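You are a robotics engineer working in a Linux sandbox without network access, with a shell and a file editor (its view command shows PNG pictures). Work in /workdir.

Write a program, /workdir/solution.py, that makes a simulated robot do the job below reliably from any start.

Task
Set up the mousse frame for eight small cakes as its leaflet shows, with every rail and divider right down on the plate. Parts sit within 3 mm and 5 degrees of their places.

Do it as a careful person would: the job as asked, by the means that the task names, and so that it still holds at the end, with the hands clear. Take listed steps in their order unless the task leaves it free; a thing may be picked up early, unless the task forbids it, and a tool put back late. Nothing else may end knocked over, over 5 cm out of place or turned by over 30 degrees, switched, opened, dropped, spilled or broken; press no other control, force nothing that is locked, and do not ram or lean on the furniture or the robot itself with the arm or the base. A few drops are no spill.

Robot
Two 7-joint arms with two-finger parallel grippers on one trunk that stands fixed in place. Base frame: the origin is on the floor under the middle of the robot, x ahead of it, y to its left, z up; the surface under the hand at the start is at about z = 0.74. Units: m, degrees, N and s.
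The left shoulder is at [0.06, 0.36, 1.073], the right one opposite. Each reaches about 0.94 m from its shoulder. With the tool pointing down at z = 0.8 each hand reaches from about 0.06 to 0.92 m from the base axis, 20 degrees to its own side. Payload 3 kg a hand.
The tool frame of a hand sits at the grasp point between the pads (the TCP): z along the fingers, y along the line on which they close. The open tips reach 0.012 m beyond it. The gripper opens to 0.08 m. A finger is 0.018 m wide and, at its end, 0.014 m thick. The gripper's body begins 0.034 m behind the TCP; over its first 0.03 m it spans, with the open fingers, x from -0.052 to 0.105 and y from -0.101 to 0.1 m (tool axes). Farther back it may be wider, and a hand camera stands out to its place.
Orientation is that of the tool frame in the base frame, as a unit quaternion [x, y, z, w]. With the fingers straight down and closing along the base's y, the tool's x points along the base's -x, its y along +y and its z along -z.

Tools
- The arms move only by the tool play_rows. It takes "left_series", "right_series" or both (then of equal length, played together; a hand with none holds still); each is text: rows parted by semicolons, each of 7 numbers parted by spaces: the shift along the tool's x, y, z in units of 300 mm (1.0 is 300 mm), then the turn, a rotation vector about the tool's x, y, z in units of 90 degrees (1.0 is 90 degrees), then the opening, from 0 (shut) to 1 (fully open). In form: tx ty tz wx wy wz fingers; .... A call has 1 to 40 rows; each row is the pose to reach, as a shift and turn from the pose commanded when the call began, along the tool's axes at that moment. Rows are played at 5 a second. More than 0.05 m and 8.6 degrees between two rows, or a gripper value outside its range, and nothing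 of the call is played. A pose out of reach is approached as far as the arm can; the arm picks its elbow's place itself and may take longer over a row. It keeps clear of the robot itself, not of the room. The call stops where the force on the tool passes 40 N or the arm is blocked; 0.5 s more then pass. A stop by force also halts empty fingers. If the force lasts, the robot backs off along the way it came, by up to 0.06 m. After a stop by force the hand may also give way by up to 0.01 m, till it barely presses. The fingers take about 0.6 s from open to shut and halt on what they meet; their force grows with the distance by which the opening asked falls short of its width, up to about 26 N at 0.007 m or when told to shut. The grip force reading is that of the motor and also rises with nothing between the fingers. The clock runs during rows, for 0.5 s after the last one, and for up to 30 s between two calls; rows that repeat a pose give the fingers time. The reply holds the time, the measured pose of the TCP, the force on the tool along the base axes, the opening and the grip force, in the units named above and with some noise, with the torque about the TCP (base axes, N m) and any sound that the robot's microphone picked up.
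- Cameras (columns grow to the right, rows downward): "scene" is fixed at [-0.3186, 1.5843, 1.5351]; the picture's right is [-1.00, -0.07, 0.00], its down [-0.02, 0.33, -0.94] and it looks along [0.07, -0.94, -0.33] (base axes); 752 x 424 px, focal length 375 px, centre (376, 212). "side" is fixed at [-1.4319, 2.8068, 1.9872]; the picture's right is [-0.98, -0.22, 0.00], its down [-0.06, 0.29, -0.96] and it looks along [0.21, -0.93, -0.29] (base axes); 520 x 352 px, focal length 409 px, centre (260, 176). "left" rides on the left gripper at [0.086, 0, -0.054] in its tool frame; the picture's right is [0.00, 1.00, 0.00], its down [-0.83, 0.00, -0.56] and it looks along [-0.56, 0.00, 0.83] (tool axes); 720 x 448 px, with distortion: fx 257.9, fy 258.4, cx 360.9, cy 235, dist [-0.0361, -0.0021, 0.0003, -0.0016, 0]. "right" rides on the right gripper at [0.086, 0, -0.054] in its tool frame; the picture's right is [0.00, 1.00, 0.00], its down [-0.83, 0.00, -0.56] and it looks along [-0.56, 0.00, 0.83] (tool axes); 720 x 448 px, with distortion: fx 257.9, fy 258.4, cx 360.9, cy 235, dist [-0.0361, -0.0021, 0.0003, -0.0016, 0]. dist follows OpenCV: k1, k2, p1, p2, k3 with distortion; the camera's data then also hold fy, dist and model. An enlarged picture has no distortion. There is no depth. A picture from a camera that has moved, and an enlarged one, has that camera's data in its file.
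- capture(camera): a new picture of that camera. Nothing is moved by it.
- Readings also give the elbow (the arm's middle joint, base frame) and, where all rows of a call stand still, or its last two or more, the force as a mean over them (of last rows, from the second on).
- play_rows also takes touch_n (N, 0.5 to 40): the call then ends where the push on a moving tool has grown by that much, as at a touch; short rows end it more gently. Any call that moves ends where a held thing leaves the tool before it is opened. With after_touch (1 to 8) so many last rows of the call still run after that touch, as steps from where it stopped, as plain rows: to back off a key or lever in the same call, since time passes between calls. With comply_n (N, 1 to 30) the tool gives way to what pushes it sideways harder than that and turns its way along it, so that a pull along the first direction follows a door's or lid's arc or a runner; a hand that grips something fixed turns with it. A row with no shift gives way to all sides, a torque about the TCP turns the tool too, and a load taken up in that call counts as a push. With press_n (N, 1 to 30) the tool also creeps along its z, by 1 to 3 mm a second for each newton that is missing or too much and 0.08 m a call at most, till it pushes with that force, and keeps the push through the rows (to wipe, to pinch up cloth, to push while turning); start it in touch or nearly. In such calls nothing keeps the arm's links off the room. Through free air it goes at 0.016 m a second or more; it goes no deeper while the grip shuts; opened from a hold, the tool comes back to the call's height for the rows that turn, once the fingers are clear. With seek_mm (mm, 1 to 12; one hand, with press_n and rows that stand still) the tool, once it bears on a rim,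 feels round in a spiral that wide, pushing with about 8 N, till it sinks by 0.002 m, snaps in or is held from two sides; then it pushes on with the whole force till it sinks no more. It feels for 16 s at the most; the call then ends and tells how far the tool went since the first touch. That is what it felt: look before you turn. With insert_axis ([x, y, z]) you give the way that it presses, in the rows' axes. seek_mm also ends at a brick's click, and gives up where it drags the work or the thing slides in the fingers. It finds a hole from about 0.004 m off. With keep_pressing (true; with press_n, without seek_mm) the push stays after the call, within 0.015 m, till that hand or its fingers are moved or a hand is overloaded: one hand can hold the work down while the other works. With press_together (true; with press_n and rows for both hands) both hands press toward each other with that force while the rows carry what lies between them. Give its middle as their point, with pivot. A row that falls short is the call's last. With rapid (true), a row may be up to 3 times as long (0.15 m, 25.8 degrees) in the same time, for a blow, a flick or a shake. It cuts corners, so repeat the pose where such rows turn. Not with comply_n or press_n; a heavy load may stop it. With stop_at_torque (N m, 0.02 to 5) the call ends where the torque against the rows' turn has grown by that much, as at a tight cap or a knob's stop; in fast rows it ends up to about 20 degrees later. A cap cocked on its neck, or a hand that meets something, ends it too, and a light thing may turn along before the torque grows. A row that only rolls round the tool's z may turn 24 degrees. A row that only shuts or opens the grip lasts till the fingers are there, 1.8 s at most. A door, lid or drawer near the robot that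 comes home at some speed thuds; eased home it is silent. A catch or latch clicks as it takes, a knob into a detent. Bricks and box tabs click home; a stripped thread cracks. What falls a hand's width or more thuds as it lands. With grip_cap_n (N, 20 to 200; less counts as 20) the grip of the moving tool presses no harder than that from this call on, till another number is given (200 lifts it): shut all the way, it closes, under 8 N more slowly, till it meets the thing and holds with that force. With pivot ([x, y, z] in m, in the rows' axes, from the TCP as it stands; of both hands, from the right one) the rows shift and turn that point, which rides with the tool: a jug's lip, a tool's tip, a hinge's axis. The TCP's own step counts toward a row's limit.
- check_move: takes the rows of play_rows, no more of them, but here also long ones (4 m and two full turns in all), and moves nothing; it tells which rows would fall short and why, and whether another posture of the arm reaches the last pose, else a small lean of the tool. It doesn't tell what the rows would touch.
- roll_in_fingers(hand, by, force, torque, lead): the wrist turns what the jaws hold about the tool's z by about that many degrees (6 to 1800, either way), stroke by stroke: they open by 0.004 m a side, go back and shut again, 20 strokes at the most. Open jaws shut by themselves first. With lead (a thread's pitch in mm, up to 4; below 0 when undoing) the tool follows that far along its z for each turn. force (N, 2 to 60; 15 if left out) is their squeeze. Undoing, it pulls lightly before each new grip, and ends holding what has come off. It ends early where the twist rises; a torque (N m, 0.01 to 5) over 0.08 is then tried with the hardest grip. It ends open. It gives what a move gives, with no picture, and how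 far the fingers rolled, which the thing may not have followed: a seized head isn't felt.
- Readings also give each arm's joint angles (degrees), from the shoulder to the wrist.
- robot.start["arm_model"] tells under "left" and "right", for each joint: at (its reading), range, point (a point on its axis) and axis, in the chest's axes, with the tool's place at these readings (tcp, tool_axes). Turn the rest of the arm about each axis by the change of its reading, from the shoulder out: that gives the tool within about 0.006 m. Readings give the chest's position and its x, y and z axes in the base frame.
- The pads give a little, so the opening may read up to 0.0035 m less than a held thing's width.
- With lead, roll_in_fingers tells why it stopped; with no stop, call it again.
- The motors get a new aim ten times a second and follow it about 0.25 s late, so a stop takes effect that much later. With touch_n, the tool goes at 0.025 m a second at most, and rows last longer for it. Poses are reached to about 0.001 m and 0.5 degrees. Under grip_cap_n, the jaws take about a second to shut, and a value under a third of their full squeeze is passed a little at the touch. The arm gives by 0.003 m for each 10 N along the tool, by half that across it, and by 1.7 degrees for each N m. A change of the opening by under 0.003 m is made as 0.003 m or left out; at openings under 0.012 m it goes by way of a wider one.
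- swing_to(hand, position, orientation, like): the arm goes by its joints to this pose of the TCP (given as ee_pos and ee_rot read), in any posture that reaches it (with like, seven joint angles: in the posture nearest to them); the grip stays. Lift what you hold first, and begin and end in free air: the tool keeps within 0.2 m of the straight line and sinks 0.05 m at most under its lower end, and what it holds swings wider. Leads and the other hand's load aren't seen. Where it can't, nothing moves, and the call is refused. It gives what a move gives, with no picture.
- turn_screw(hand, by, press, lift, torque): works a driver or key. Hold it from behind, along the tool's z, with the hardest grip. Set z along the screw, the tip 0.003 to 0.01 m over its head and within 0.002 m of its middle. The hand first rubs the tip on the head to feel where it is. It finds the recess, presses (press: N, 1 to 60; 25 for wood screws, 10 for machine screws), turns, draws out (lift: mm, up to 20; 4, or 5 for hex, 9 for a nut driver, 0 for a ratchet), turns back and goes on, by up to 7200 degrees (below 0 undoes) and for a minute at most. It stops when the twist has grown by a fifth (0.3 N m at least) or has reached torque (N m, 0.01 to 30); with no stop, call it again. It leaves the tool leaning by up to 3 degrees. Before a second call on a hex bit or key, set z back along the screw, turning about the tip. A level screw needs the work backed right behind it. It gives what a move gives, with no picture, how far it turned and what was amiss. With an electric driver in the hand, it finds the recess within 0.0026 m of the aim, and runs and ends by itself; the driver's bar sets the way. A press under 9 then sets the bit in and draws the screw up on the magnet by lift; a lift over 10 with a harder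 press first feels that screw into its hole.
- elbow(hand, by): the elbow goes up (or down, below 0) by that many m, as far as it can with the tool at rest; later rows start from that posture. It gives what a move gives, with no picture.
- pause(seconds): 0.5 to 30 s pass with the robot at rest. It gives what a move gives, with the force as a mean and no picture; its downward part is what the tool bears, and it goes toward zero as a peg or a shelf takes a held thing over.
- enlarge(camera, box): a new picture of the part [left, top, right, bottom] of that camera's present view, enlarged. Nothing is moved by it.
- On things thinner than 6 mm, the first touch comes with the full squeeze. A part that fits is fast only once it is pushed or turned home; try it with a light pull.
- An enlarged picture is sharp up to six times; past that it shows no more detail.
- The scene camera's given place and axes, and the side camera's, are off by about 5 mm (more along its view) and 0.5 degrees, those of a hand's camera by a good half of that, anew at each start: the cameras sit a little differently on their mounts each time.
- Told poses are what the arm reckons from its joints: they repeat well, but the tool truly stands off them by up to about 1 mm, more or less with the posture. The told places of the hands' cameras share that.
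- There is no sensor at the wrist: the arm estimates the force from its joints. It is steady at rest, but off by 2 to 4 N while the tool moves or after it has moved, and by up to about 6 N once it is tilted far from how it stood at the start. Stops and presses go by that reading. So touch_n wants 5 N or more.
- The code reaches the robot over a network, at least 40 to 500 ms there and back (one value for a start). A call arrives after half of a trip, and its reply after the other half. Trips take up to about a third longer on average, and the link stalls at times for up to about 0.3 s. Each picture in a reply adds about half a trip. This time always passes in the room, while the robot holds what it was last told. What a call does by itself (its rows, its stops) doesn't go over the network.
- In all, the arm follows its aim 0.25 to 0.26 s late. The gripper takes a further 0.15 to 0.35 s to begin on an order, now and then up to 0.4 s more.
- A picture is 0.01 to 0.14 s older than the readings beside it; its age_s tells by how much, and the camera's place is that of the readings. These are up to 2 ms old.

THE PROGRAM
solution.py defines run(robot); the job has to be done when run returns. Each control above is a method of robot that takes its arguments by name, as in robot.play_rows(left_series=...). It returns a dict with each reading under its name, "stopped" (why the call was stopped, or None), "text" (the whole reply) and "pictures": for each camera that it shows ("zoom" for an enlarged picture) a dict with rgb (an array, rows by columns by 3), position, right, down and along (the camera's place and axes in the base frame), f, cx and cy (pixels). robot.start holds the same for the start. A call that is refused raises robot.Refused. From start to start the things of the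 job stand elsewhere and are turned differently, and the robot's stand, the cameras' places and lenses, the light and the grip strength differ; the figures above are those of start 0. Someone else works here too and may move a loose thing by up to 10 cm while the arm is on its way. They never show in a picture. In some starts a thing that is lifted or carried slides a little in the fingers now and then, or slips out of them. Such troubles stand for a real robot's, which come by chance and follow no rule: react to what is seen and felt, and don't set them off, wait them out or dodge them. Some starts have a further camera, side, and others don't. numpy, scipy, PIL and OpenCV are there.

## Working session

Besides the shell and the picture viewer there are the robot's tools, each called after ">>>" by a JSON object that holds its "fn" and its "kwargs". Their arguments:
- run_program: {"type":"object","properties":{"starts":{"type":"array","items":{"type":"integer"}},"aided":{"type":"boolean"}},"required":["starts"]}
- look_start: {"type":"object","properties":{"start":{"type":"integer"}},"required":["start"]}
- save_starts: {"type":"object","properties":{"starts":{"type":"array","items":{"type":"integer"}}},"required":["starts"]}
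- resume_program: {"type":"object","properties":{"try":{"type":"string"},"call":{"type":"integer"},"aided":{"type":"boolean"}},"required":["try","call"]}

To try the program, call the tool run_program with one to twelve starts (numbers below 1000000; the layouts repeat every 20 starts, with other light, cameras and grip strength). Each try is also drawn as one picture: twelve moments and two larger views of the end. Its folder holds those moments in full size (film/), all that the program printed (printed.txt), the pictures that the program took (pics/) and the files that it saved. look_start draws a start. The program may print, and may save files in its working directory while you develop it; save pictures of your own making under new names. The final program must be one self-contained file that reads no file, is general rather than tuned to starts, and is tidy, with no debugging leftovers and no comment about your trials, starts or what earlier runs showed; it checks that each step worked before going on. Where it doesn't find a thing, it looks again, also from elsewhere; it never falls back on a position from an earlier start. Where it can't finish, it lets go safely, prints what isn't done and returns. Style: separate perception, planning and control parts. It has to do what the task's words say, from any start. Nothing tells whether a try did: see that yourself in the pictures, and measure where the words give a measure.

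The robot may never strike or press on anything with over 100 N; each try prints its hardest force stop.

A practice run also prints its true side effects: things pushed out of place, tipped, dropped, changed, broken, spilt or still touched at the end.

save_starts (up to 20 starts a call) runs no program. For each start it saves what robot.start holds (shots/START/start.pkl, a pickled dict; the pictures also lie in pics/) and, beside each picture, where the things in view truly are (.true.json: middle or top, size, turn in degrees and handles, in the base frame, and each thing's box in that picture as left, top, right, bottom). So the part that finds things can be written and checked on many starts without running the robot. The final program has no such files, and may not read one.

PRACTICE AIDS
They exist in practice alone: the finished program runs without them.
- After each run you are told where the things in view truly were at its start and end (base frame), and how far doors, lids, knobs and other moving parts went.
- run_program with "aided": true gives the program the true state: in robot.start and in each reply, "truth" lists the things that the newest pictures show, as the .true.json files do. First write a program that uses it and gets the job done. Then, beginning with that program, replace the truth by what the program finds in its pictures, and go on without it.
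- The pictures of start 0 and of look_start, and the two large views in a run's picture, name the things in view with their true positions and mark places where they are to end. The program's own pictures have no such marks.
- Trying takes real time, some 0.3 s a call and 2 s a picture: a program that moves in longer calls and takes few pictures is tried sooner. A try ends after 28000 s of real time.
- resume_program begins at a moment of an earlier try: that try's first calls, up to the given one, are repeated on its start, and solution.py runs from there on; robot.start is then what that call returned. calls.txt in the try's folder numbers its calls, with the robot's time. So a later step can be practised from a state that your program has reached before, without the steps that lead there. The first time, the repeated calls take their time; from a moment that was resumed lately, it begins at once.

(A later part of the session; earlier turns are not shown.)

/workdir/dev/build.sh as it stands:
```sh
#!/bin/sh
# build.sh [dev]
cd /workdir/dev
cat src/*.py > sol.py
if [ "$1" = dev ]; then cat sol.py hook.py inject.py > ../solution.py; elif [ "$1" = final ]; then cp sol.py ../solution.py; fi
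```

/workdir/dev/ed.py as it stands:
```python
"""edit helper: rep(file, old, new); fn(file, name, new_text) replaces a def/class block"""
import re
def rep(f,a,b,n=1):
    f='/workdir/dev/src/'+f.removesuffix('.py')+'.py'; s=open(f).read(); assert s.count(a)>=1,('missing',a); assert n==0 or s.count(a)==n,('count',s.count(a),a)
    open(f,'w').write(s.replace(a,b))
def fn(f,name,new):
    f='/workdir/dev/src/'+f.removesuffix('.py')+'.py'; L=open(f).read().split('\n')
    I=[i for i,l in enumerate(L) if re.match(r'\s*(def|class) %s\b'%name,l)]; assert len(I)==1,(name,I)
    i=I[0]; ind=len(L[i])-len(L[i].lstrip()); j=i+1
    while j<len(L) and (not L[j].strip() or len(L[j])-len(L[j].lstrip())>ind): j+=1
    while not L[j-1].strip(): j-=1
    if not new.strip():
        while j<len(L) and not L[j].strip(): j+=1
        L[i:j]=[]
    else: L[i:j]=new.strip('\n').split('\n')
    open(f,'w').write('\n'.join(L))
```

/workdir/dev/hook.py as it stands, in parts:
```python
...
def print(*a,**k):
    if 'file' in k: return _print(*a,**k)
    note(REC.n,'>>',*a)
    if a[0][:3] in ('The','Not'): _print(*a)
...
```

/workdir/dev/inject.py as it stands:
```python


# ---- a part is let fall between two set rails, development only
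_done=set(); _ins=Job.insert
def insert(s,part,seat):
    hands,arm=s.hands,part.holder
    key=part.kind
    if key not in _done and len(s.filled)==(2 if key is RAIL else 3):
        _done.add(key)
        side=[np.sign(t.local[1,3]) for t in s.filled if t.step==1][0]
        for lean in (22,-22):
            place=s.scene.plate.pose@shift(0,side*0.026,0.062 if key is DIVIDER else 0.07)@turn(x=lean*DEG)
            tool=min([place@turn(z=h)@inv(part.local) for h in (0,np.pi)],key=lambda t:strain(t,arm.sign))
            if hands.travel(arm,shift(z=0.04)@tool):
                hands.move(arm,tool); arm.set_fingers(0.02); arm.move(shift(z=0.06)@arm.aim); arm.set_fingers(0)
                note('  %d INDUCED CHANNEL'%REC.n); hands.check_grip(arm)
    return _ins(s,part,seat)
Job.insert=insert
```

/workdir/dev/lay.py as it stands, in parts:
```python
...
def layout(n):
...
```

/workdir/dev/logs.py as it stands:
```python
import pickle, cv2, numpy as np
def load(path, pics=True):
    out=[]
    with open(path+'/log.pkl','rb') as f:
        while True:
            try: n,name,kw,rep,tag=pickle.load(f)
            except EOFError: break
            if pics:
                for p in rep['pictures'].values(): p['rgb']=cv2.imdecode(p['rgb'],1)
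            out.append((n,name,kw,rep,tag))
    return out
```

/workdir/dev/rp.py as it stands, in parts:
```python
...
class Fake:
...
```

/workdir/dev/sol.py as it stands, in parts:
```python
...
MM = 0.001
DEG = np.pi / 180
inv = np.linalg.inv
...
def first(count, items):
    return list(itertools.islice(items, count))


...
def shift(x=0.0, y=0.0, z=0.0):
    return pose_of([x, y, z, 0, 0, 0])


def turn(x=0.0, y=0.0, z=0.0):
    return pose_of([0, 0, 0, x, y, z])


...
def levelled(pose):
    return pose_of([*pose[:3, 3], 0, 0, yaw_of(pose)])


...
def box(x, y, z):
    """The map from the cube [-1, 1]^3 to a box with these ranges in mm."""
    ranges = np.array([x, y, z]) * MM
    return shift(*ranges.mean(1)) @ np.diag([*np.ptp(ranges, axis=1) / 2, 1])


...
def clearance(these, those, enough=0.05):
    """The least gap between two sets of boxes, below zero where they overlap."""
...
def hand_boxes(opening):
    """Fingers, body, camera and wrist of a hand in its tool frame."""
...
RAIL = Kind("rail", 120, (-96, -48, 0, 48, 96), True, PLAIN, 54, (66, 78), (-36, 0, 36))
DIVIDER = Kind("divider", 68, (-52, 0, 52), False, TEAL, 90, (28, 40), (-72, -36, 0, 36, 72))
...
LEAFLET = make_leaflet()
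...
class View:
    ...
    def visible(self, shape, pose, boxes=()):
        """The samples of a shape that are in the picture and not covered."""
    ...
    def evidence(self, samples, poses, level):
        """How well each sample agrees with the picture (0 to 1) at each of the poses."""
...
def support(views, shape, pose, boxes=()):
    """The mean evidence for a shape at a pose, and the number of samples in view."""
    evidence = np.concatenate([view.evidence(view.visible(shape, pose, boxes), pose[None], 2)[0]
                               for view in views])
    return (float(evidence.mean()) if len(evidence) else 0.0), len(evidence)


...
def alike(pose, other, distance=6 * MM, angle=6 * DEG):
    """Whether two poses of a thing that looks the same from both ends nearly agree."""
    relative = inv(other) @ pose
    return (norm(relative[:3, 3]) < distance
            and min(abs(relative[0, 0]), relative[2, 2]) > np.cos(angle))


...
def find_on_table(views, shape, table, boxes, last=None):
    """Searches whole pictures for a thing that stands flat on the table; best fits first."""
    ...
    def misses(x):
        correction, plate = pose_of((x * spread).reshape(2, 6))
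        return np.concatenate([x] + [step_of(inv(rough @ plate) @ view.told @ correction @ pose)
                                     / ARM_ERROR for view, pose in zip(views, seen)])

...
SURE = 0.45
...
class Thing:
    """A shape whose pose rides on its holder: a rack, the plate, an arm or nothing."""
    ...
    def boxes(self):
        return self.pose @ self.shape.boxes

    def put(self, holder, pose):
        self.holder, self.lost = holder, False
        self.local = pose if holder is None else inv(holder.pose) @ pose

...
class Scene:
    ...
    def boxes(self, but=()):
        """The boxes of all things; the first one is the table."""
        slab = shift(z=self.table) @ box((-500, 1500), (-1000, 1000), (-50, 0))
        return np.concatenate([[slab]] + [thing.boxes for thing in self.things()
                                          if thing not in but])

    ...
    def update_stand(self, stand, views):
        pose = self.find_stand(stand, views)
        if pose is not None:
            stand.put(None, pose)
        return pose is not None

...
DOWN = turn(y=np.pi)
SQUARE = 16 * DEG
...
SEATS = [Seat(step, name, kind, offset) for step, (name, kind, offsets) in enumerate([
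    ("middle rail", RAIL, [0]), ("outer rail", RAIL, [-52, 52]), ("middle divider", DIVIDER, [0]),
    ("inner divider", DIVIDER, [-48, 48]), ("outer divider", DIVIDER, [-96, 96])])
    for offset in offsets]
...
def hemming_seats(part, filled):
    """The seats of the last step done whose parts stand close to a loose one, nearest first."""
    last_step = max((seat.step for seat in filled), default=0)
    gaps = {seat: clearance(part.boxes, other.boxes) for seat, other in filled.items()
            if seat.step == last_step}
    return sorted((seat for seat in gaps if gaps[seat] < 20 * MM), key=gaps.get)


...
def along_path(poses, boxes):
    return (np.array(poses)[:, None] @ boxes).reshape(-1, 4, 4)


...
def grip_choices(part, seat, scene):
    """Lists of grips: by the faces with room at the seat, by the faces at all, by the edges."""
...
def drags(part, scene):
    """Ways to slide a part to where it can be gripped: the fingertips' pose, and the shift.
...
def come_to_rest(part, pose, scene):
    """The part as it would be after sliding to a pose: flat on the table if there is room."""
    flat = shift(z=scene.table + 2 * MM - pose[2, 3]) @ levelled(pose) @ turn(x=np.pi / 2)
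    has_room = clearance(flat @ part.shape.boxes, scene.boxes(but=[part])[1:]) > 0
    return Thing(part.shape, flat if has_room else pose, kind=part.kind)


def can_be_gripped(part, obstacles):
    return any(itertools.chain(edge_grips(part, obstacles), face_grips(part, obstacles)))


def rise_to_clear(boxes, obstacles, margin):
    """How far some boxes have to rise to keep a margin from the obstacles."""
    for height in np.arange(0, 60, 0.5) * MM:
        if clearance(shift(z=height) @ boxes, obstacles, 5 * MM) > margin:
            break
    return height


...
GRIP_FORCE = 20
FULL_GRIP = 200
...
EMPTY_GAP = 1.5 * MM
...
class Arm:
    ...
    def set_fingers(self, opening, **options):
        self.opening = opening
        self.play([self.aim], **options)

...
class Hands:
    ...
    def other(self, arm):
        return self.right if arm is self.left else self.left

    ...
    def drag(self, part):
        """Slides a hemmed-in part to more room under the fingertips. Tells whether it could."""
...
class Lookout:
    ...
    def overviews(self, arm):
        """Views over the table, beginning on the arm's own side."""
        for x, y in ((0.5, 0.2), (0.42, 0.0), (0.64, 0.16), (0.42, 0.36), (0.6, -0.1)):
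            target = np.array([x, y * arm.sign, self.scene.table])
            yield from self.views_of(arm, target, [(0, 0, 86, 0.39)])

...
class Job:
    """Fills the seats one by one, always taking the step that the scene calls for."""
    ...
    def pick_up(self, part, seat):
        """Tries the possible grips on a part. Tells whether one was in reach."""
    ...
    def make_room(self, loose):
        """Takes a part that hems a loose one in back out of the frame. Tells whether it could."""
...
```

View /workdir/dev/a.png

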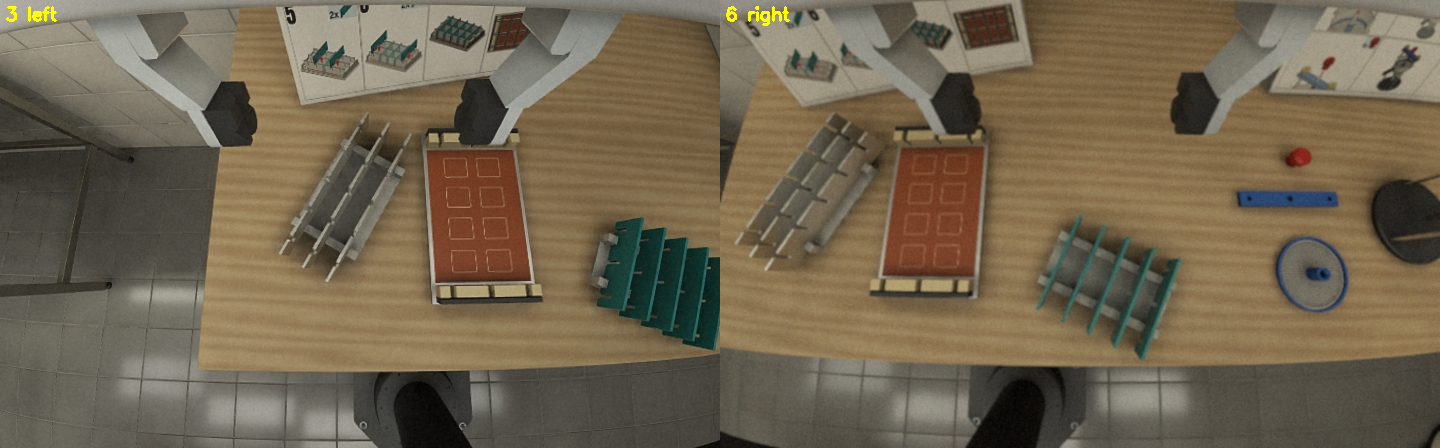

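```bash
cd /workdir/dev; cat > t11.py <<'E'
from rp import *
import glob,os
for d in sorted(glob.glob('/workdir/runs/01[3-6]_start*')+glob.glob('/workdir/runs/010_start[258]')):
    run=os.path.basename(d)
    m=types.ModuleType('m'); exec(compile(open('/workdir/dev/sol.py').read(),'m','exec'),m.__dict__)
    fake=Fake(run,9); job=m.Job(fake); sc=job.scene; lk=job.lookout
    try: views=[m.first(1,lk.overviews(a))[0] for a in (job.hands.left,job.hands.right)]
    except Diverged as e: print(run,e); continue
    any(sc.update_stand(sc.plate,[v]) for v in views)
    out=[]
    for v in views:
        for pose in m.find_on_table([v],m.LEAFLET,sc.table,sc.boxes()):
            mean,count=m.support([v],m.LEAFLET,pose,sc.boxes())
            if (mean>0.5 and count>70 and pose[:2,0]@pose[:2,3]>0 and m.clearance(pose@m.LEAFLET.boxes,sc.boxes()[1:])>0):
                s=v.visible(m.LEAFLET,pose,sc.boxes()); e=v.evidence(s,pose[None],2)[0]; up=(abs(s[:,4])<0.5)&(s[:,12]==0)
                sc.leaflets.append(m.Thing(m.LEAFLET,pose)); out.append('[%.0f %.0f: %.2f/%d up %.2f/%d]'%(*pose[:2,3]*100,mean,count,e[up].mean() if up.any() else 0,up.sum()))
    print(run,'plate x %.0f'%(sc.plate.pose[0,3]*100),*out,flush=True)
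E
python t11.py
```

```text
010_start2 plate x 46 [84 62: 0.50/87 up 0.06/3] [68 -3: 0.66/168 up 0.63/66]
010_start5 plate x 54 [91 29: 0.72/109 up 0.00/5] [66 -8: 0.51/185 up 0.62/65]
010_start8 plate x 45 [64 19: 0.67/184 up 0.64/64] [91 -19: 0.76/86 up 0.00/0]
013_start21 plate x 44 [70 8: 0.74/166 up 0.73/68] [67 -57: 0.58/146 up 0.32/45]
013_start22 plate x 46 [68 -3: 0.64/168 up 0.57/68]
013_start25 plate x 53 [66 -8: 0.62/182 up 0.65/62] [66 -62: 0.54/142 up 0.51/39]
013_start26 plate x 43 [66 21: 0.68/130 up 0.71/69] [66 -62: 0.55/138 up 0.44/38]
013_start27 plate x 51 [70 -3: 0.55/153 up 0.73/59]
013_start28 plate x 46 [64 19: 0.65/188 up 0.68/68] [91 -11: 0.73/88 up 0.00/1]
014_start25 plate x 53 [66 -8: 0.64/182 up 0.65/62] [66 -62: 0.50/142 up 0.35/39]
014_start27 plate x 51 [70 -3: 0.55/153 up 0.73/59]
014_start28 plate x 46 [64 19: 0.65/188 up 0.68/68]
014_start29 plate x 47 [69 1: 0.69/162 up 0.74/64] [66 -56: 0.53/156 up 0.28/46]
014_start31 plate x 50 [72 -3: 0.70/151 up 0.66/59] [72 -71: 0.68/108 up 0.53/26]
014_start32 plate x 58 [78 15: 0.67/148 up 0.52/48] [77 -72: 0.65/98 up 0.39/20]
015_start27 plate x 51 [70 -3: 0.55/153 up 0.73/59] [78 -72: 0.59/99 up 0.49/21]
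015_start32 plate x 58 [78 15: 0.73/150 up 0.61/50] [77 -73: 0.64/101 up 0.34/21]
015_start33 plate x 47 [69 7: 0.76/165 up 0.71/68]
015_start34 plate x 48 [74 -1: 0.83/139 up 0.84/50] [82 67: 0.54/136 up 0.05/36] [72 -77: 0.63/95 up 0.46/30]
015_start35 plate x 46 [66 -1: 0.56/186 up 0.62/67] [66 -73: 0.59/109 up 0.28/37]
015_start36 plate x 43 [67 13: 0.71/188 up 0.74/69] [91 -23: 0.66/86 up 0.00/0]
016_start37 plate x 55 [78 9: 0.79/135 up 0.84/51] [34 -40: 0.52/159 up 0.01/68]
016_start38 plate x 55 [77 -5: 0.72/105 up 0.74/39]
016_start39 plate x 59 [82 15: 0.82/142 up 0.84/43]
016_start40 plate x 58 [76 13: 0.72/109 up 0.75/56] [77 -72: 0.66/99 up 0.38/21]
```

```bash
cd /workdir/dev; python - <<'E'
from ed import rep, fn
fn('4_scene','update_leaflets','''
    def update_leaflets(self, views):
        """Finds the leaflets, which are in the arms' way; a table's edge has no rising sides."""
        sides = copy.copy(LEAFLET)
        sides.samples = LEAFLET.samples[LEAFLET.samples[:, 5] > 0.5]
        for view in views:
            for pose in find_on_table([view], LEAFLET, self.table, self.boxes()):
                mean, count = support([view], LEAFLET, pose, self.boxes())
                side_mean, side_count = support([view], sides, pose, self.boxes())
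                if (mean > SURE and count > 70 and side_mean > 0.25 and side_count > 10
                        and pose[:2, 0] @ pose[:2, 3] > 0
                        and clearance(pose @ LEAFLET.boxes, self.boxes()[1:]) > 0):
                    self.leaflets.append(Thing(LEAFLET, pose))
''')
rep('6_control','''        if (inv(arm.pose) @ grip.pose)[2, 3] < (6 * MM if grip.by_faces else 2.5 * MM):
            arm.set_fingers(0, grip_cap_n=GRIP_FORCE if grip.by_faces else FULL_GRIP)
        least, most = (EMPTY_GAP, 7 * MM) if grip.by_faces else (30 * MM, 42 * MM)
        if not least < arm.gap < most:
''','''        arrived = (inv(arm.pose) @ grip.pose)[2, 3] < (6 * MM if grip.by_faces else 2.5 * MM)
        if arrived:
            arm.set_fingers(0, grip_cap_n=GRIP_FORCE if grip.by_faces else FULL_GRIP)
        least, most = (EMPTY_GAP, 7 * MM) if grip.by_faces else (30 * MM, 42 * MM)
        if not (arrived and least < arm.gap < most):
''')
rep('5_planning','''    return part.local[2, 2] < -0.5
''','''    return abs(part.local[1, 1]) > np.cos(SQUARE) and part.local[2, 2] < -0.5
''')
rep('5_planning','if gaps[seat] < 20 * MM','if gaps[seat] < 45 * MM')
rep('8_job','''                        self.misses[part] += 1
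''','')
rep('8_job','''                        self.misses[part] = 0
''','')
rep('8_job','''        self.misses = collections.Counter()
''','''        self.sightings = []
''')
rep('8_job','''        if self.misses[part] >= 2 and self.hands.drag(part):
            self.misses[part] = 0
            return True
        return self.pick_up(part, seat) or self.hands.drag(part) or self.make_room(part)
''','''        remedies = collections.deque([lambda: self.pick_up(part, seat), lambda: self.hands.drag(part),
                                      lambda: self.make_room(part)])
        times_found_here = sum(alike(part.pose, pose) for pose in self.sightings)
        self.sightings.append(part.pose)
        remedies.rotate(-(times_found_here // 2))
        return any(remedy() for remedy in remedies)
''')
rep('8_job','''        """Deals with a loose part. Tells whether anything could be done."""''','''        """Deals with a loose part, by other means if it stays put. Tells whether it could."""''')
E
./build.sh dev; grep -n "def alike" -A6 src/3_perception.py; sed -i 's/^                sc.leaflets.append.*/&/' t11.py; cat > t12.py <<'E'
from rp import *
import glob,os
for d in sorted(glob.glob('/workdir/runs/01[0-6]_start*')):
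    run=os.path.basename(d)
    m=types.ModuleType('m'); exec(compile(open('/workdir/dev/sol.py').read(),'m','exec'),m.__dict__)
    fake=Fake(run,9); job=m.Job(fake); sc=job.scene; lk=job.lookout
    try: views=[m.first(1,lk.overviews(a))[0] for a in (job.hands.left,job.hands.right)]
    except Diverged as e: print(run,e); continue
    any(sc.update_stand(sc.plate,[v]) for v in views)
    sc.update_leaflets(views)
    print(run[:3]+run[9:],*['[%.0f %.0f]'%tuple(l.pose[:2,3]*100) for l in sc.leaflets],end='; ',flush=True)
E
python t12.py
```

```text
228:def alike(pose, other, distance=6 * MM, angle=6 * DEG):
229-    """Whether two poses of a thing that looks the same from both ends nearly agree."""
230-    relative = inv(other) @ pose
231-    return (norm(relative[:3, 3]) < distance
232-            and min(abs(relative[0, 0]), relative[2, 2]) > np.cos(angle))
233-
234-
0100 [76 12] [77 -73]; 01010 [72 0] [72 -67]; 0102 [67 -3]; 0103 [69 12] [72 -72]; 0104 [71 -6] [76 -66]; 0105 [66 -8]; 0106 [67 20] [67 -63]; 0107 [70 -3]; 0108 [64 19]; 0109 [69 1] [66 -57]; 0110 [76 12] [77 -73]; 01110 [72 0] [72 -67]; 01111 [72 -2]; 01112 [78 15] [76 -72]; 01113 [68 7]; 01114 [74 -2] [72 -77]; 01115 [66 -1] [67 -62]; 01119 [83 16]; 0113 [69 12] [72 -72]; 0114 [71 -6]; 0120 [76 12] [77 -73]; 01213 [67 6]; 01216 [67 13]; 01217 [78 9] [77 -77]; 01218 [76 -5]; 01219 [83 16]; 01321 [70 8] [67 -57]; 01322 [68 -3] [67 -62]; 01325 [66 -8] [66 -62]; 01326 [66 21] [66 -62]; 01327 [70 -3]; 01328 [64 19] [66 -57]; 01425 [66 -8] [66 -62]; 01427 [70 -3]; 01428 [64 19]; 01429 [69 1] [66 -56]; 01431 [72 -3] [72 -71]; 01432 [78 15] [77 -72]; 01527 [70 -3] [78 -72]; 01532 [78 15] [77 -73]; 01533 [69 7]; 01534 [74 -1] [72 -77]; 01535 [66 -1] [66 -73]; 01536 [67 13]; 01637 [78 9] [76 -71]; 01638 [77 -5];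 01639 [82 15]; 01640 [76 13] [77 -72]; 
```

```bash
cd /workdir/dev; cat lay.py | head -30; cat > t13.py <<'E'
from sol import *
from lay import layout
import time
sc=layout(0); P=sc.plate.pose
rails=[p for p in sc.parts if p.kind is RAIL]; div=[p for p in sc.parts if p.kind is DIVIDER][0]
filled={}
for s,p in zip(SEATS,rails): p.put(sc.plate,P@s.local); filled[s]=p
for name,loc in [('lean35',shift(0,-0.0145,0.0265)@turn(x=-35*DEG)),('flat',shift(0.02,-0.026,0.0117)@turn(x=np.pi/2)),('lean55',shift(0,-0.02,0.0225)@turn(x=-55*DEG))]:
    for s,p in zip(SEATS,rails): p.put(sc.plate,P@s.local)
    div.put(None,P@loc); print(name,'clear',clearance(div.boxes,sc.boxes(but=[div])))
    t=time.time()
    hs=hemming_seats(div,filled); print([ (s.name,s.local[1,3]) for s in hs],[len(g) for g in grip_choices(div,SEATS[3],sc)],len(first(16,drags(div,sc))),time.time()-t)
    part=filled[hs[0]]; print([len(g) for g in grip_choices(part,hs[0],sc)])
    part.put(sc.racks[RAIL],sc.racks[RAIL].pose@RAIL.in_rack[0])
    print([len(g) for g in grip_choices(div,SEATS[3],sc)],[ (inv(P)[:3,:3]@w).round(3) for t,w in first(16,drags(div,sc))][:2])
E
python t13.py
```

```text
from sol import *
import json,glob
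def layout(n):
    T={}
    for f in glob.glob('/workdir/shots/%d/pics/*.true.json'%n):
        for t in json.load(open(f))['things']:
            T[(t['name'],tuple(t['centre']))]=t
    T=list(T.values())
    g=lambda name:[t for t in T if name in t['name']][0]
    sc=Scene()
    P=lambda t,dy=0: shift(*t['centre'][:2],0.74)@turn(z=(t['yaw']+dy)*DEG)
    sc.plate.put(None,P(g('plate')))
    sc.racks[RAIL].put(None,P(g('long drying'),90)); sc.racks[DIVIDER].put(None,P(g('short drying'),90))
    L=P(g('frame leaflet'),90)
    if L[0,0]<0: L=L@turn(z=np.pi)
    sc.leaflets=[Thing(LEAFLET,L@shift(x=-0.0965))]
    return sc,TTraceback (most recent call last):
  File "/workdir/dev/t13.py", line 4, in <module>
    sc=layout(0); P=sc.plate.pose
                    ^^^^^^^^
AttributeError: 'tuple' object has no attribute 'plate'
```

```bash
cd /workdir/dev; sed -i 's/sc=layout(0);/sc=layout(0)[0];/' t13.py; python t13.py
```

```text
lean35 clear -0.0006098328155989229
[('outer rail', np.float64(-0.052000000000000005))] [0, 0, 0] 0 20.54106879234314
[40]
[0, 0, 0] []
flat clear 0.0007000000000000929
[('outer rail', np.float64(-0.052000000000000005))] [0, 0, 0] 4 3.728888988494873
[40]
[0, 0, 0] [array([-0.  , -0.03,  0.  ]), array([-0.  , -0.03,  0.  ])]
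lean55 clear 0.0003901671844010954
[('outer rail', np.float64(-0.052000000000000005))] [0, 0, 0] 0 7.228667259216309
[40]
[0, 0, 0] [array([-0.  , -0.03,  0.  ]), array([-0.  , -0.03,  0.  ])]
```

```bash
cd /workdir/dev; python - <<'E'
from ed import rep, fn
rep('5_planning','''    lifted = shift(z=2.5 * MM) @ part.boxes
    at_rest = min(0.0, clearance(lifted, obstacles))
''','''    length = part.kind.half / MM - 8
    core = part.pose @ box((-length, length), (-2, 2), (-12, 12))[None]
    whole, core = shift(z=2.5 * MM) @ part.boxes, shift(z=2.5 * MM) @ core
    at_rest = min(0.0, clearance(whole, obstacles))
''')
rep('5_planning','''    for nudge, distance, angle in itertools.product(
            (0.5 * MM, 8 * MM), (0.03''','''    for body, distance, angle in itertools.product(
            (whole, core), (0.03''')
rep('5_planning','along_path(path, lifted), obstacles) > at_rest - nudge','along_path(path, body), obstacles) > at_rest - 0.5 * MM')
E
./build.sh; cat >> t13.py <<'E'
div.put(None,P@shift(0,-0.0145,0.0265)@turn(x=-35*DEG))
ob=sc.boxes(but=[div]); fingers=hand_boxes(0)
for d in (.03,.055,.08):
    way=P[:3,:3]@np.array([0,-d,0]); path=np.array([shift(*way*s) for s in np.linspace(0,1,9)])
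    print(d,clearance(along_path(path,shift(z=.0025)@div.boxes),ob),can_be_gripped(come_to_rest(div,path[-1]@div.pose,sc),ob))
for ridge in (0.02,0,-0.01):
  for a in (90,0):
    t=levelled(div.pose@shift(0,0,ridge))@turn(z=a*DEG)@DOWN; t=shift(z=rise_to_clear(t@fingers,div.boxes,0))@t
    print(ridge,a,(inv(P)@t)[:3,3].round(4),clearance(t@fingers,ob))
E
python t13.py
```

```text
lean35 clear -0.0006098328155989229
[('outer rail', np.float64(-0.052000000000000005))] [0, 0, 0] 0 9.343773126602173
[40]
[0, 0, 0] []
flat clear 0.0007000000000000929
[('outer rail', np.float64(-0.052000000000000005))] [0, 0, 0] 0 0.8675670623779297
[40]
[0, 0, 0] [array([-0.  , -0.03,  0.  ]), array([-0.  , -0.03,  0.  ])]
lean55 clear 0.0003901671844010954
[('outer rail', np.float64(-0.052000000000000005))] [0, 0, 0] 0 7.3939313888549805
[40]
[0, 0, 0] [array([-0.  , -0.03,  0.  ]), array([-0.  , -0.03,  0.  ])]
0.03 -0.0006098328155989229 True
0.055 -0.0006098328155989229 True
0.08 -0.0006098328155989229 True
0.02 90 [ 0.     -0.003   0.0564] -0.004616959114220394
0.02 0 [ 0.     -0.003   0.0564] -0.004616959114220394
0 90 [ 0.     -0.0145  0.055 ] 0.003499999999999963
0 0 [ 0.     -0.0145  0.0565] -0.0015000000000000048
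-0.01 90 [ 0.     -0.0202  0.0468] 0.00823576436351045
-0.01 0 [ 0.     -0.0202  0.0538] 0.0042357643635104626
```

```bash
cd /workdir/dev; python - <<'E'
from ed import rep, fn
rep('5_planning','''    ridge = 20 * MM * np.sign(part.pose[2, 2]) * (abs(part.pose[2, 2]) > 0.7)
    spots = [levelled(part.pose @ shift(share * part.kind.half, 0, ridge))
             for share in (0, -0.3, 0.3, -0.6, 0.6)]
''','''    top_edge = [20 * MM * np.sign(part.pose[2, 2])] * bool(abs(part.pose[2, 2]) > 0.7)
    spots = [levelled(part.pose @ shift(share * part.kind.half, 0, height))
             for height in top_edge + [0] for share in (0, -0.3, 0.3, -0.6, 0.6)]
''')
E
./build.sh dev; python t13.py | head -12
```

```text
lean35 clear -0.0006098328155989229
[('outer rail', np.float64(-0.052000000000000005))] [0, 0, 0] 0 9.824758291244507
[40]
[0, 0, 0] [array([-0.  , -0.03,  0.  ]), array([-0.  , -0.03,  0.  ])]
flat clear 0.0007000000000000929
[('outer rail', np.float64(-0.052000000000000005))] [0, 0, 0] 0 0.906383752822876
[40]
[0, 0, 0] [array([-0.  , -0.03,  0.  ]), array([-0.  , -0.03,  0.  ])]
lean55 clear 0.0003901671844010954
[('outer rail', np.float64(-0.052000000000000005))] [0, 0, 0] 0 7.77961802482605
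[40]
[0, 0, 0] [array([-0.  , -0.03,  0.  ]), array([-0.  , -0.03,  0.  ])]
```

>>> {"fn": "run_program", "kwargs": {"starts": [37,38,39,40], "aided": true}}

```text
start 37: the program ran to its end; ended at 1715 s after 847 calls; force stops 0; side effects: none; picture: runs/017_start37/film.png
truly, at the start (base frame, m): mousse frame plate middle [0.558, 0.021, 0.754], turned -180.0 degrees; long silver rail middle [0.6, 0.244, 0.766], turned -30.0 degrees; long silver rail middle [0.582, 0.213, 0.766], turned -30.0 degrees; long silver rail middle [0.564, 0.182, 0.766], turned -30.0 degrees; teal divider middle [0.48, -0.175, 0.766], turned -24.0 degrees; teal divider middle [0.465, -0.208, 0.766], turned -24.0 degrees; teal divider middle [0.45, -0.241, 0.766], turned -24.0 degrees; teal divider middle [0.435, -0.274, 0.766], turned -24.0 degrees; teal divider middle [0.42, -0.306, 0.766], turned -24.0 degrees; long drying rack middle [0.582, 0.213, 0.749], turned -120.0 degrees; blue bridge bar middle [0.575, -0.53, 0.744], turned -90.0 degrees; red knob middle [0.64, -0.55, 0.754], turned 90.0 degrees; short drying rack middle [0.45, -0.241, 0.749], turned -114.0 degrees; strainer disc middle [0.46, -0.55, 0.752], turned -90.0 degrees; frame leaflet middle [0.877, 0.106, 0.873], turned -80.0 degrees; glaze depositor middle [0.505, -0.74, 0.842], turned -90.0 degrees
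truly, at the end (base frame, m): mousse frame plate middle [0.558, 0.024, 0.754], turned -180.0 degrees; long silver rail middle [0.558, 0.076, 0.769], turned 0.0 degrees; long silver rail middle [0.601, 0.246, 0.766], turned -30.0 degrees; long silver rail middle [0.558, 0.025, 0.769], turned 0.0 degrees; teal divider middle [0.557, 0.012, 0.767], turned 0.0 degrees; teal divider middle [0.465, -0.208, 0.766], turned -24.0 degrees; teal divider middle [0.45, -0.241, 0.766], turned -24.0 degrees; teal divider middle [0.435, -0.274, 0.766], turned -24.0 degrees; teal divider middle [0.42, -0.307, 0.766], turned -24.0 degrees; strainer disc middle [0.46, -0.55, 0.752], turned -90.0 degrees; short drying rack middle [0.45, -0.241, 0.749], turned -114.0 degrees; blue bridge bar middle [0.575, -0.53, 0.744], turned -90.0 degrees; red knob middle [0.64, -0.55, 0.754], turned 90.0 degrees; long drying rack middle [0.583, 0.215, 0.749], turned -120.0 degrees; glaze depositor middle [0.505, -0.74, 0.842], turned -90.0 degrees
Not done, because the outer rail couldn't be set. Still to be set: outer rail, middle divider, inner divider, inner divider, outer divider, outer divider.

start 38: the program ran to its end; ended at 1198 s after 524 calls; force stops 0; side effects: none; picture: runs/017_start38/film.png
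truly, at the start (base frame, m): mousse frame plate middle [0.546, 0.022, 0.754], turned 127.0 degrees; long silver rail middle [0.628, 0.33, 0.766], turned -18.0 degrees; long silver rail middle [0.617, 0.296, 0.766], turned -18.0 degrees; long silver rail middle [0.606, 0.261, 0.766], turned -18.0 degrees; teal divider middle [0.479, -0.196, 0.766], turned 16.0 degrees; teal divider middle [0.489, -0.23, 0.766], turned 16.0 degrees; teal divider middle [0.499, -0.265, 0.766], turned 16.0 degrees; teal divider middle [0.509, -0.3, 0.766], turned 16.0 degrees; teal divider middle [0.518, -0.334, 0.766], turned 16.0 degrees; long drying rack middle [0.617, 0.296, 0.749], turned -108.0 degrees; short drying rack middle [0.499, -0.265, 0.749], turned -74.0 degrees; strainer disc middle [0.51, -0.55, 0.752], turned -90.0 degrees; blue bridge bar middle [0.625, -0.53, 0.744], turned -90.0 degrees; frame leaflet middle [0.862, -0.028, 0.873], turned -76.0 degrees; red knob middle [0.69, -0.55, 0.754], turned 90.0 degrees
truly, at the end (base frame, m): mousse frame plate middle [0.546, 0.022, 0.754], turned 127.0 degrees; long silver rail middle [0.587, 0.054, 0.769], turned -53.0 degrees; long silver rail middle [0.628, 0.33, 0.766], turned -18.0 degrees; long silver rail middle [0.546, 0.022, 0.769], turned -53.0 degrees; teal divider middle [0.665, -0.163, 0.742], turned 0.0 degrees; teal divider middle [0.489, -0.23, 0.766], turned 16.0 degrees; teal divider middle [0.499, -0.265, 0.766], turned 16.0 degrees; teal divider middle [0.509, -0.3, 0.766], turned 16.0 degrees; teal divider middle [0.518, -0.334, 0.766], turned 16.0 degrees; short drying rack middle [0.499, -0.265, 0.749], turned -74.0 degrees; strainer disc middle [0.51, -0.55, 0.752], turned -90.0 degrees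; long drying rack middle [0.617, 0.296, 0.749], turned -108.0 degrees; blue bridge bar middle [0.625, -0.53, 0.744], turned -90.0 degrees; red knob middle [0.69, -0.55, 0.754], turned 90.0 degrees; glaze depositor middle [0.555, -0.74, 0.842], turned -90.0 degrees
Not done, because the outer rail couldn't be set. Still to be set: outer rail, middle divider, inner divider, inner divider, outer divider, outer divider.

start 39: the program ran to its end; ended at 1703 s after 851 calls; force stops 0; side effects: none; picture: runs/017_start39/film.png
truly, at the start (base frame, m): mousse frame plate middle [0.595, 0.009, 0.754], turned 24.0 degrees; long silver rail middle [0.503, 0.274, 0.766], turned 26.0 degrees; long silver rail middle [0.519, 0.241, 0.766], turned 26.0 degrees; long silver rail middle [0.535, 0.209, 0.766], turned 26.0 degrees; teal divider middle [0.776, -0.095, 0.766], turned 10.0 degrees; teal divider middle [0.783, -0.13, 0.766], turned 10.0 degrees; teal divider middle [0.789, -0.166, 0.766], turned 10.0 degrees; teal divider middle [0.796, -0.201, 0.766], turned 10.0 degrees; teal divider middle [0.802, -0.236, 0.766], turned 10.0 degrees; long drying rack middle [0.519, 0.241, 0.749], turned -64.0 degrees; frame leaflet middle [0.885, 0.23, 0.873], turned -38.0 degrees; short drying rack middle [0.789, -0.166, 0.749], turned -80.0 degrees
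truly, at the end (base frame, m): mousse frame plate middle [0.594, 0.012, 0.754], turned 24.0 degrees; long silver rail middle [0.574, 0.059, 0.769], turned 24.0 degrees; long silver rail middle [0.532, 0.214, 0.766], turned 25.0 degrees; long silver rail middle [0.595, 0.013, 0.769], turned 24.0 degrees; teal divider middle [0.6, 0.001, 0.767], turned 24.0 degrees; teal divider middle [0.783, -0.13, 0.766], turned 10.0 degrees; teal divider middle [0.789, -0.166, 0.766], turned 10.0 degrees; teal divider middle [0.796, -0.201, 0.766], turned 10.0 degrees; teal divider middle [0.802, -0.236, 0.766], turned 10.0 degrees; long drying rack middle [0.516, 0.247, 0.749], turned -65.0 degrees
Not done, because the outer rail couldn't be set. Still to be set: outer rail, middle divider, inner divider, inner divider, outer divider, outer divider.

start 40: the program ran to its end; ended at 1626 s after 903 calls; force stops 0; side effects: none; picture: runs/017_start40/film.png
truly, at the start (base frame, m): mousse frame plate middle [0.575, 0.051, 0.754], turned -155.0 degrees; long silver rail middle [0.535, 0.354, 0.766], turned -9.0 degrees; long silver rail middle [0.529, 0.319, 0.766], turned -9.0 degrees; long silver rail middle [0.524, 0.283, 0.766], turned -9.0 degrees; teal divider middle [0.638, -0.156, 0.766], turned 16.0 degrees; teal divider middle [0.648, -0.191, 0.766], turned 16.0 degrees; teal divider middle [0.658, -0.225, 0.766], turned 16.0 degrees; teal divider middle [0.668, -0.26, 0.766], turned 16.0 degrees; teal divider middle [0.678, -0.294, 0.766], turned 16.0 degrees; long drying rack middle [0.529, 0.319, 0.749], turned -99.0 degrees; frame leaflet middle [0.86, 0.136, 0.873], turned -85.0 degrees; short drying rack middle [0.658, -0.225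, 0.749], turned -74.0 degrees; blue bridge bar middle [0.575, -0.48, 0.744], turned -90.0 degrees; red knob middle [0.64, -0.5, 0.754], turned 90.0 degrees; strainer disc middle [0.46, -0.5, 0.752], turned -90.0 degrees
truly, at the end (base frame, m): mousse frame plate middle [0.546, 0.006, 0.754], turned -155.0 degrees; long silver rail middle [0.524, 0.052, 0.769], turned 25.0 degrees; long silver rail middle [0.535, 0.358, 0.766], turned -12.0 degrees; long silver rail middle [0.546, 0.006, 0.769], turned 25.0 degrees; teal divider middle [0.551, -0.005, 0.768], turned 25.0 degrees; teal divider middle [0.648, -0.191, 0.766], turned 16.0 degrees; teal divider middle [0.658, -0.225, 0.766], turned 16.0 degrees; teal divider middle [0.668, -0.26, 0.766], turned 16.0 degrees; teal divider middle [0.678, -0.294, 0.766], turned 16.0 degrees; strainer disc middle [0.46, -0.5, 0.752], turned -90.0 degrees; long drying rack middle [0.529, 0.323, 0.749], turned -102.0 degrees; blue bridge bar middle [0.575, -0.48, 0.744], turned -90.0 degrees; red knob middle [0.64, -0.5, 0.754], turned 90.0 degrees; glaze depositor middle [0.505, -0.69, 0.842], turned -90.0 degrees; short drying rack middle [0.658, -0.225, 0.749], turned -74.0 degrees
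Not done, because the outer rail couldn't be set. Still to be set: outer rail, middle divider, inner divider, inner divider, outer divider, outer divider.
```

```bash
cd /workdir/dev; for s in 37 38 39 40; do echo "=== $s"; awk '/INDUCED CHANNEL/{c++} c>=2' ../runs/017_start$s/notes.txt | grep -v -E "force on the tool changed by as much|held True|set True|stand .* True" | cut -c1-120 | head -32; done
```

```text
=== 37
  137 INDUCED CHANNEL
137 >> middle divider: the divider slipped out of the fingers
  146 loose True 0.65/411 [556.7 8.5 768.6] yaw 0 tilt 31 T[-0.3 0.5 1.6] tilt 31
  146 pick_up False
  146 drag False
  163 put_back True
  163 make_room True
163 outer rail
  173 part False 0.40/553 T[-0.7 0.5 1.4] tilt 0
  173 loose True 0.67/408 [556.7 9.0 768.6] yaw 0 tilt 31 T[-0.3 0.0 1.6] tilt 31
  173 pick_up False
  173 drag False
  173 make_room False
195 middle divider
  208 loose True 0.67/408 [556.6 9.2 768.4] yaw -180 tilt 31 T[-0.4 0.2 1.4] tilt 31
  208 drag False
  225 put_back True
  225 make_room True
225 outer rail
  235 part False 0.40/551 T[-0.4 0.4 1.3] tilt 0
  235 loose True 0.67/407 [556.7 9.2 768.8] yaw -180 tilt 31 T[-0.3 0.2 1.8] tilt 31
  235 drag False
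  235 make_room False
  235 pick_up False
257 middle divider
  271 loose True 0.66/408 [556.8 9.3 768.5] yaw -180 tilt 31 T[-0.2 0.3 1.5] tilt 31
  288 put_back True
  288 make_room True
288 outer rail
  298 part False 0.36/551 T[0.1 0.3 1.4] tilt 0
  298 loose True 0.67/408 [556.8 9.2 768.4] yaw -180 tilt 31 T[-0.2 0.2 1.4] tilt 31
  298 make_room False
=== 38
  155 INDUCED CHANNEL
155 >> middle divider: the divider slipped out of the fingers
  164 loose True 0.77/441 [534.9 14.4 767.7] yaw 126 tilt 34 T[-1.1 0.4 0.7] tilt 34
  164 pick_up False
  164 drag False
  182 put_back True
  182 make_room True
182 outer rail
  191 loose True 0.77/449 [535.1 14.2 767.8] yaw 126 tilt 34 T[-0.9 0.2 0.8] tilt 34
  191 pick_up False
  197 drag True
  206 loose True 0.78/450 [534.9 14.2 768.0] yaw 126 tilt 34 T[-1.1 1.2 1.0] tilt 34
  212 drag True
  221 loose True 0.78/449 [534.8 14.1 767.9] yaw 126 tilt 34 T[-0.2 1.1 0.9] tilt 34
  227 drag True
  236 loose True 0.78/448 [534.7 14.1 767.8] yaw 126 tilt 35 T[-0.3 1.1 0.8] tilt 34
  236 make_room False
  236 pick_up False
  242 drag True
  251 loose True 0.78/449 [534.6 14.1 767.9] yaw 126 tilt 35 T[-0.4 1.1 0.9] tilt 35
  251 make_room False
  251 pick_up False
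  257 drag True
  266 loose True 0.79/446 [534.5 14.0 767.5] yaw 126 tilt 36 T[-0.5 1.0 1.5] tilt 35
  266 pick_up False
  272 drag True
  281 loose True 0.79/445 [534.5 13.8 767.4] yaw 126 tilt 36 T[-0.5 0.8 1.4] tilt 36
  281 pick_up False
  287 drag True
  296 loose True 0.79/443 [534.3 13.8 767.1] yaw 126 tilt 37 T[-0.7 0.8 1.1] tilt 36
  302 drag True
  311 loose True 0.77/443 [534.3 13.7 767.1] yaw 126 tilt 37 T[-0.7 0.7 1.1] tilt 37
=== 39
  138 INDUCED CHANNEL
138 >> middle divider: the divider slipped out of the fingers
  147 loose True 0.70/346 [600.5 -1.1 768.6] yaw -156 tilt 29 T[-0.5 0.9 1.6] tilt 29
  147 pick_up False
  147 drag False
  165 put_back True
  165 make_room True
165 outer rail
  175 loose True 0.72/334 [600.5 -1.3 768.7] yaw -156 tilt 29 T[-0.5 0.7 1.7] tilt 29
  175 pick_up False
  175 drag False
  175 make_room False
197 middle divider
  210 loose True 0.71/331 [600.5 -1.0 768.9] yaw 24 tilt 29 T[-0.5 1.0 1.9] tilt 29
  210 drag False
  227 put_back True
  227 make_room True
227 outer rail
  237 loose True 0.73/334 [600.5 -1.0 769.0] yaw 24 tilt 29 T[-0.5 1.0 2.0] tilt 29
  237 drag False
  237 make_room False
  237 pick_up False
259 middle divider
  272 loose True 0.69/334 [600.2 -1.1 768.9] yaw 24 tilt 29 T[-0.8 0.9 1.9] tilt 29
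  289 put_back True
  289 make_room True
289 outer rail
  299 loose True 0.72/334 [600.3 -0.8 769.1] yaw -156 tilt 29 T[-0.7 0.2 2.1] tilt 29
  299 make_room False
  299 pick_up False
  299 drag False
321 middle divider
=== 40
  196 INDUCED CHANNEL
196 >> middle divider: the divider slipped out of the fingers
  205 loose True 0.67/397 [551.9 -8.4 768.2] yaw -155 tilt 26 T[-0.1 -0.4 0.2] tilt 27
  205 pick_up False
  205 drag False
  222 put_back True
  222 make_room True
222 outer rail
  231 loose True 0.69/347 [551.4 -8.0 768.3] yaw -155 tilt 27 T[-0.6 -1.0 0.3] tilt 27
  231 pick_up False
  231 drag False
  231 make_room False
254 middle divider
  267 loose True 0.64/345 [551.5 -7.8 768.3] yaw 25 tilt 27 T[-0.5 -0.8 0.3] tilt 27
  267 drag False
  284 put_back True
  284 make_room True
284 outer rail
  293 loose True 0.70/339 [551.4 -7.9 768.4] yaw -155 tilt 28 T[-0.6 -0.9 0.4] tilt 28
  293 drag False
  293 make_room False
  293 pick_up False
316 middle divider
  327 loose True 0.66/341 [551.4 -7.9 768.6] yaw 25 tilt 27 T[-0.6 -0.9 0.6] tilt 28
  345 put_back True
  345 make_room True
345 outer rail
  354 loose True 0.69/342 [551.5 -8.0 768.4] yaw -155 tilt 28 T[-0.5 -1.0 0.4] tilt 28
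  354 make_room False
  354 pick_up False
  354 drag False
  373 let_down False
```

```bash
cd /workdir/dev; python - <<'E'
from ed import rep, fn
fn('5_planning','hemming_seats','''
def seats_to_clear(part, filled):
    """If set parts hem a loose one in: the seats of the last step done, nearest first."""
    gaps = {seat: clearance(part.boxes, other.boxes) for seat, other in filled.items()}
    if min(gaps.values(), default=np.inf) > 25 * MM:
        return []
    last_step = max(seat.step for seat in filled)
    return sorted((seat for seat in filled if seat.step == last_step), key=gaps.get)
''')
rep('8_job','hemming_seats','seats_to_clear')
rep('8_job','''        """Takes a part that hems a loose one in back out of the frame. Tells whether it could."""''','''        """Undoes the last step, to free a part that fell into the frame. Tells whether it could."""''')
rep('8_job','''        self.sightings = []
''','''        self.attempts = []
''')
rep('8_job','''        remedies = collections.deque([lambda: self.pick_up(part, seat), lambda: self.hands.drag(part),
                                      lambda: self.make_room(part)])
        times_found_here = sum(alike(part.pose, pose) for pose in self.sightings)
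        self.sightings.append(part.pose)
        remedies.rotate(-(times_found_here // 2))
        return any(remedy() for remedy in remedies)
''','''        remedies = {"grip": lambda: self.pick_up(part, seat),
                    "drag": lambda: self.hands.drag(part),
                    "make room": lambda: self.make_room(part)}
        tried_here = [name for name, pose in self.attempts if alike(pose, part.pose)]
        for name in sorted(remedies, key=lambda name: tried_here.count(name) // 2):
            self.attempts.append((name, part.pose))
            if remedies[name]():
                return True
        return False
''')
E
./build.sh dev
```

```text
(no output)
```

>>> {"fn": "run_program", "kwargs": {"starts": [37,38,39], "aided": true}}

```text
start 37: the program ran to its end; ended at 790 s after 478 calls; force stops 1, the hardest at 40 N; side effects: none; picture: runs/018_start37/film.png
truly, at the start (base frame, m): mousse frame plate middle [0.558, 0.021, 0.754], turned -180.0 degrees; long silver rail middle [0.6, 0.244, 0.766], turned -30.0 degrees; long silver rail middle [0.582, 0.213, 0.766], turned -30.0 degrees; long silver rail middle [0.564, 0.182, 0.766], turned -30.0 degrees; teal divider middle [0.48, -0.175, 0.766], turned -24.0 degrees; teal divider middle [0.465, -0.208, 0.766], turned -24.0 degrees; teal divider middle [0.45, -0.241, 0.766], turned -24.0 degrees; teal divider middle [0.435, -0.274, 0.766], turned -24.0 degrees; teal divider middle [0.42, -0.306, 0.766], turned -24.0 degrees; long drying rack middle [0.582, 0.213, 0.749], turned -120.0 degrees; blue bridge bar middle [0.575, -0.53, 0.744], turned -90.0 degrees; red knob middle [0.64, -0.55, 0.754], turned 90.0 degrees; short drying rack middle [0.45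, -0.241, 0.749], turned -114.0 degrees; strainer disc middle [0.46, -0.55, 0.752], turned -90.0 degrees; frame leaflet middle [0.877, 0.106, 0.873], turned -80.0 degrees; glaze depositor middle [0.505, -0.74, 0.842], turned -90.0 degrees
truly, at the end (base frame, m): mousse frame plate middle [0.558, 0.022, 0.754], turned -180.0 degrees; long silver rail middle [0.558, -0.03, 0.769], turned 0.0 degrees; long silver rail middle [0.559, 0.074, 0.769], turned 0.0 degrees; long silver rail middle [0.558, 0.022, 0.769], turned 0.0 degrees; teal divider middle [0.558, 0.022, 0.769], turned 90.0 degrees; teal divider middle [0.606, 0.022, 0.769], turned 90.0 degrees; teal divider middle [0.51, 0.022, 0.769], turned 90.0 degrees; teal divider middle [0.654, 0.022, 0.769], turned 90.0 degrees; teal divider middle [0.463, 0.022, 0.769], turned 90.0 degrees; strainer disc middle [0.46, -0.55, 0.752], turned -90.0 degrees; short drying rack middle [0.45, -0.242, 0.749], turned -114.0 degrees; blue bridge bar middle [0.575, -0.53, 0.744], turned -90.0 degrees; red knob middle [0.64, -0.55, 0.754], turned 90.0 degrees; long drying rack middle [0.583, 0.215, 0.749], turned -120.0 degrees; glaze depositor middle [0.505, -0.74, 0.842], turned -90.0 degrees
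The frame is set up.

start 38: the program ran to its end; ended at 365 s after 270 calls; force stops 0; side effects: none; picture: runs/018_start38/film.png
truly, at the start (base frame, m): mousse frame plate middle [0.546, 0.022, 0.754], turned 127.0 degrees; long silver rail middle [0.628, 0.33, 0.766], turned -18.0 degrees; long silver rail middle [0.617, 0.296, 0.766], turned -18.0 degrees; long silver rail middle [0.606, 0.261, 0.766], turned -18.0 degrees; teal divider middle [0.479, -0.196, 0.766], turned 16.0 degrees; teal divider middle [0.489, -0.23, 0.766], turned 16.0 degrees; teal divider middle [0.499, -0.265, 0.766], turned 16.0 degrees; teal divider middle [0.509, -0.3, 0.766], turned 16.0 degrees; teal divider middle [0.518, -0.334, 0.766], turned 16.0 degrees; long drying rack middle [0.617, 0.296, 0.749], turned -108.0 degrees; short drying rack middle [0.499, -0.265, 0.749], turned -74.0 degrees; strainer disc middle [0.51, -0.55, 0.752], turned -90.0 degrees; blue bridge bar middle [0.625, -0.53, 0.744], turned -90.0 degrees; frame leaflet middle [0.862, -0.028, 0.873], turned -76.0 degrees; red knob middle [0.69, -0.55, 0.754], turned 90.0 degrees
truly, at the end (base frame, m): mousse frame plate middle [0.546, 0.022, 0.754], turned 127.0 degrees; long silver rail middle [0.588, 0.053, 0.769], turned -53.0 degrees; long silver rail middle [0.504, -0.009, 0.769], turned -53.0 degrees; long silver rail middle [0.546, 0.022, 0.769], turned -53.0 degrees; teal divider middle [0.546, 0.022, 0.769], turned 37.0 degrees; teal divider middle [0.517, 0.061, 0.769], turned 37.0 degrees; teal divider middle [0.574, -0.016, 0.769], turned 37.0 degrees; teal divider middle [0.489, 0.099, 0.769], turned 37.0 degrees; teal divider middle [0.603, -0.055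, 0.769], turned 37.0 degrees; short drying rack middle [0.499, -0.265, 0.749], turned -74.0 degrees; strainer disc middle [0.51, -0.55, 0.752], turned -90.0 degrees; long drying rack middle [0.617, 0.296, 0.749], turned -108.0 degrees; blue bridge bar middle [0.625, -0.53, 0.744], turned -90.0 degrees; red knob middle [0.69, -0.55, 0.754], turned 90.0 degrees; glaze depositor middle [0.555, -0.74, 0.842], turned -90.0 degrees
The frame is set up.

start 39: the program ran to its end; ended at 591 s after 371 calls; force stops 0; side effects: none; picture: runs/018_start39/film.png
truly, at the start (base frame, m): mousse frame plate middle [0.595, 0.009, 0.754], turned 24.0 degrees; long silver rail middle [0.503, 0.274, 0.766], turned 26.0 degrees; long silver rail middle [0.519, 0.241, 0.766], turned 26.0 degrees; long silver rail middle [0.535, 0.209, 0.766], turned 26.0 degrees; teal divider middle [0.776, -0.095, 0.766], turned 10.0 degrees; teal divider middle [0.783, -0.13, 0.766], turned 10.0 degrees; teal divider middle [0.789, -0.166, 0.766], turned 10.0 degrees; teal divider middle [0.796, -0.201, 0.766], turned 10.0 degrees; teal divider middle [0.802, -0.236, 0.766], turned 10.0 degrees; long drying rack middle [0.519, 0.241, 0.749], turned -64.0 degrees; frame leaflet middle [0.885, 0.23, 0.873], turned -38.0 degrees; short drying rack middle [0.789, -0.166, 0.749], turned -80.0 degrees
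truly, at the end (base frame, m): mousse frame plate middle [0.595, 0.01, 0.754], turned 24.0 degrees; long silver rail middle [0.575, 0.057, 0.769], turned 24.0 degrees; long silver rail middle [0.617, -0.038, 0.769], turned 24.0 degrees; long silver rail middle [0.596, 0.009, 0.769], turned 24.0 degrees; teal divider middle [0.596, 0.009, 0.769], turned 114.0 degrees; teal divider middle [0.552, -0.01, 0.769], turned 114.0 degrees; teal divider middle [0.64, 0.029, 0.769], turned 114.0 degrees; teal divider middle [0.508, -0.029, 0.769], turned 114.0 degrees; teal divider middle [0.684, 0.049, 0.769], turned 114.0 degrees; long drying rack middle [0.518, 0.242, 0.749], turned -65.0 degrees
The frame is set up.
```

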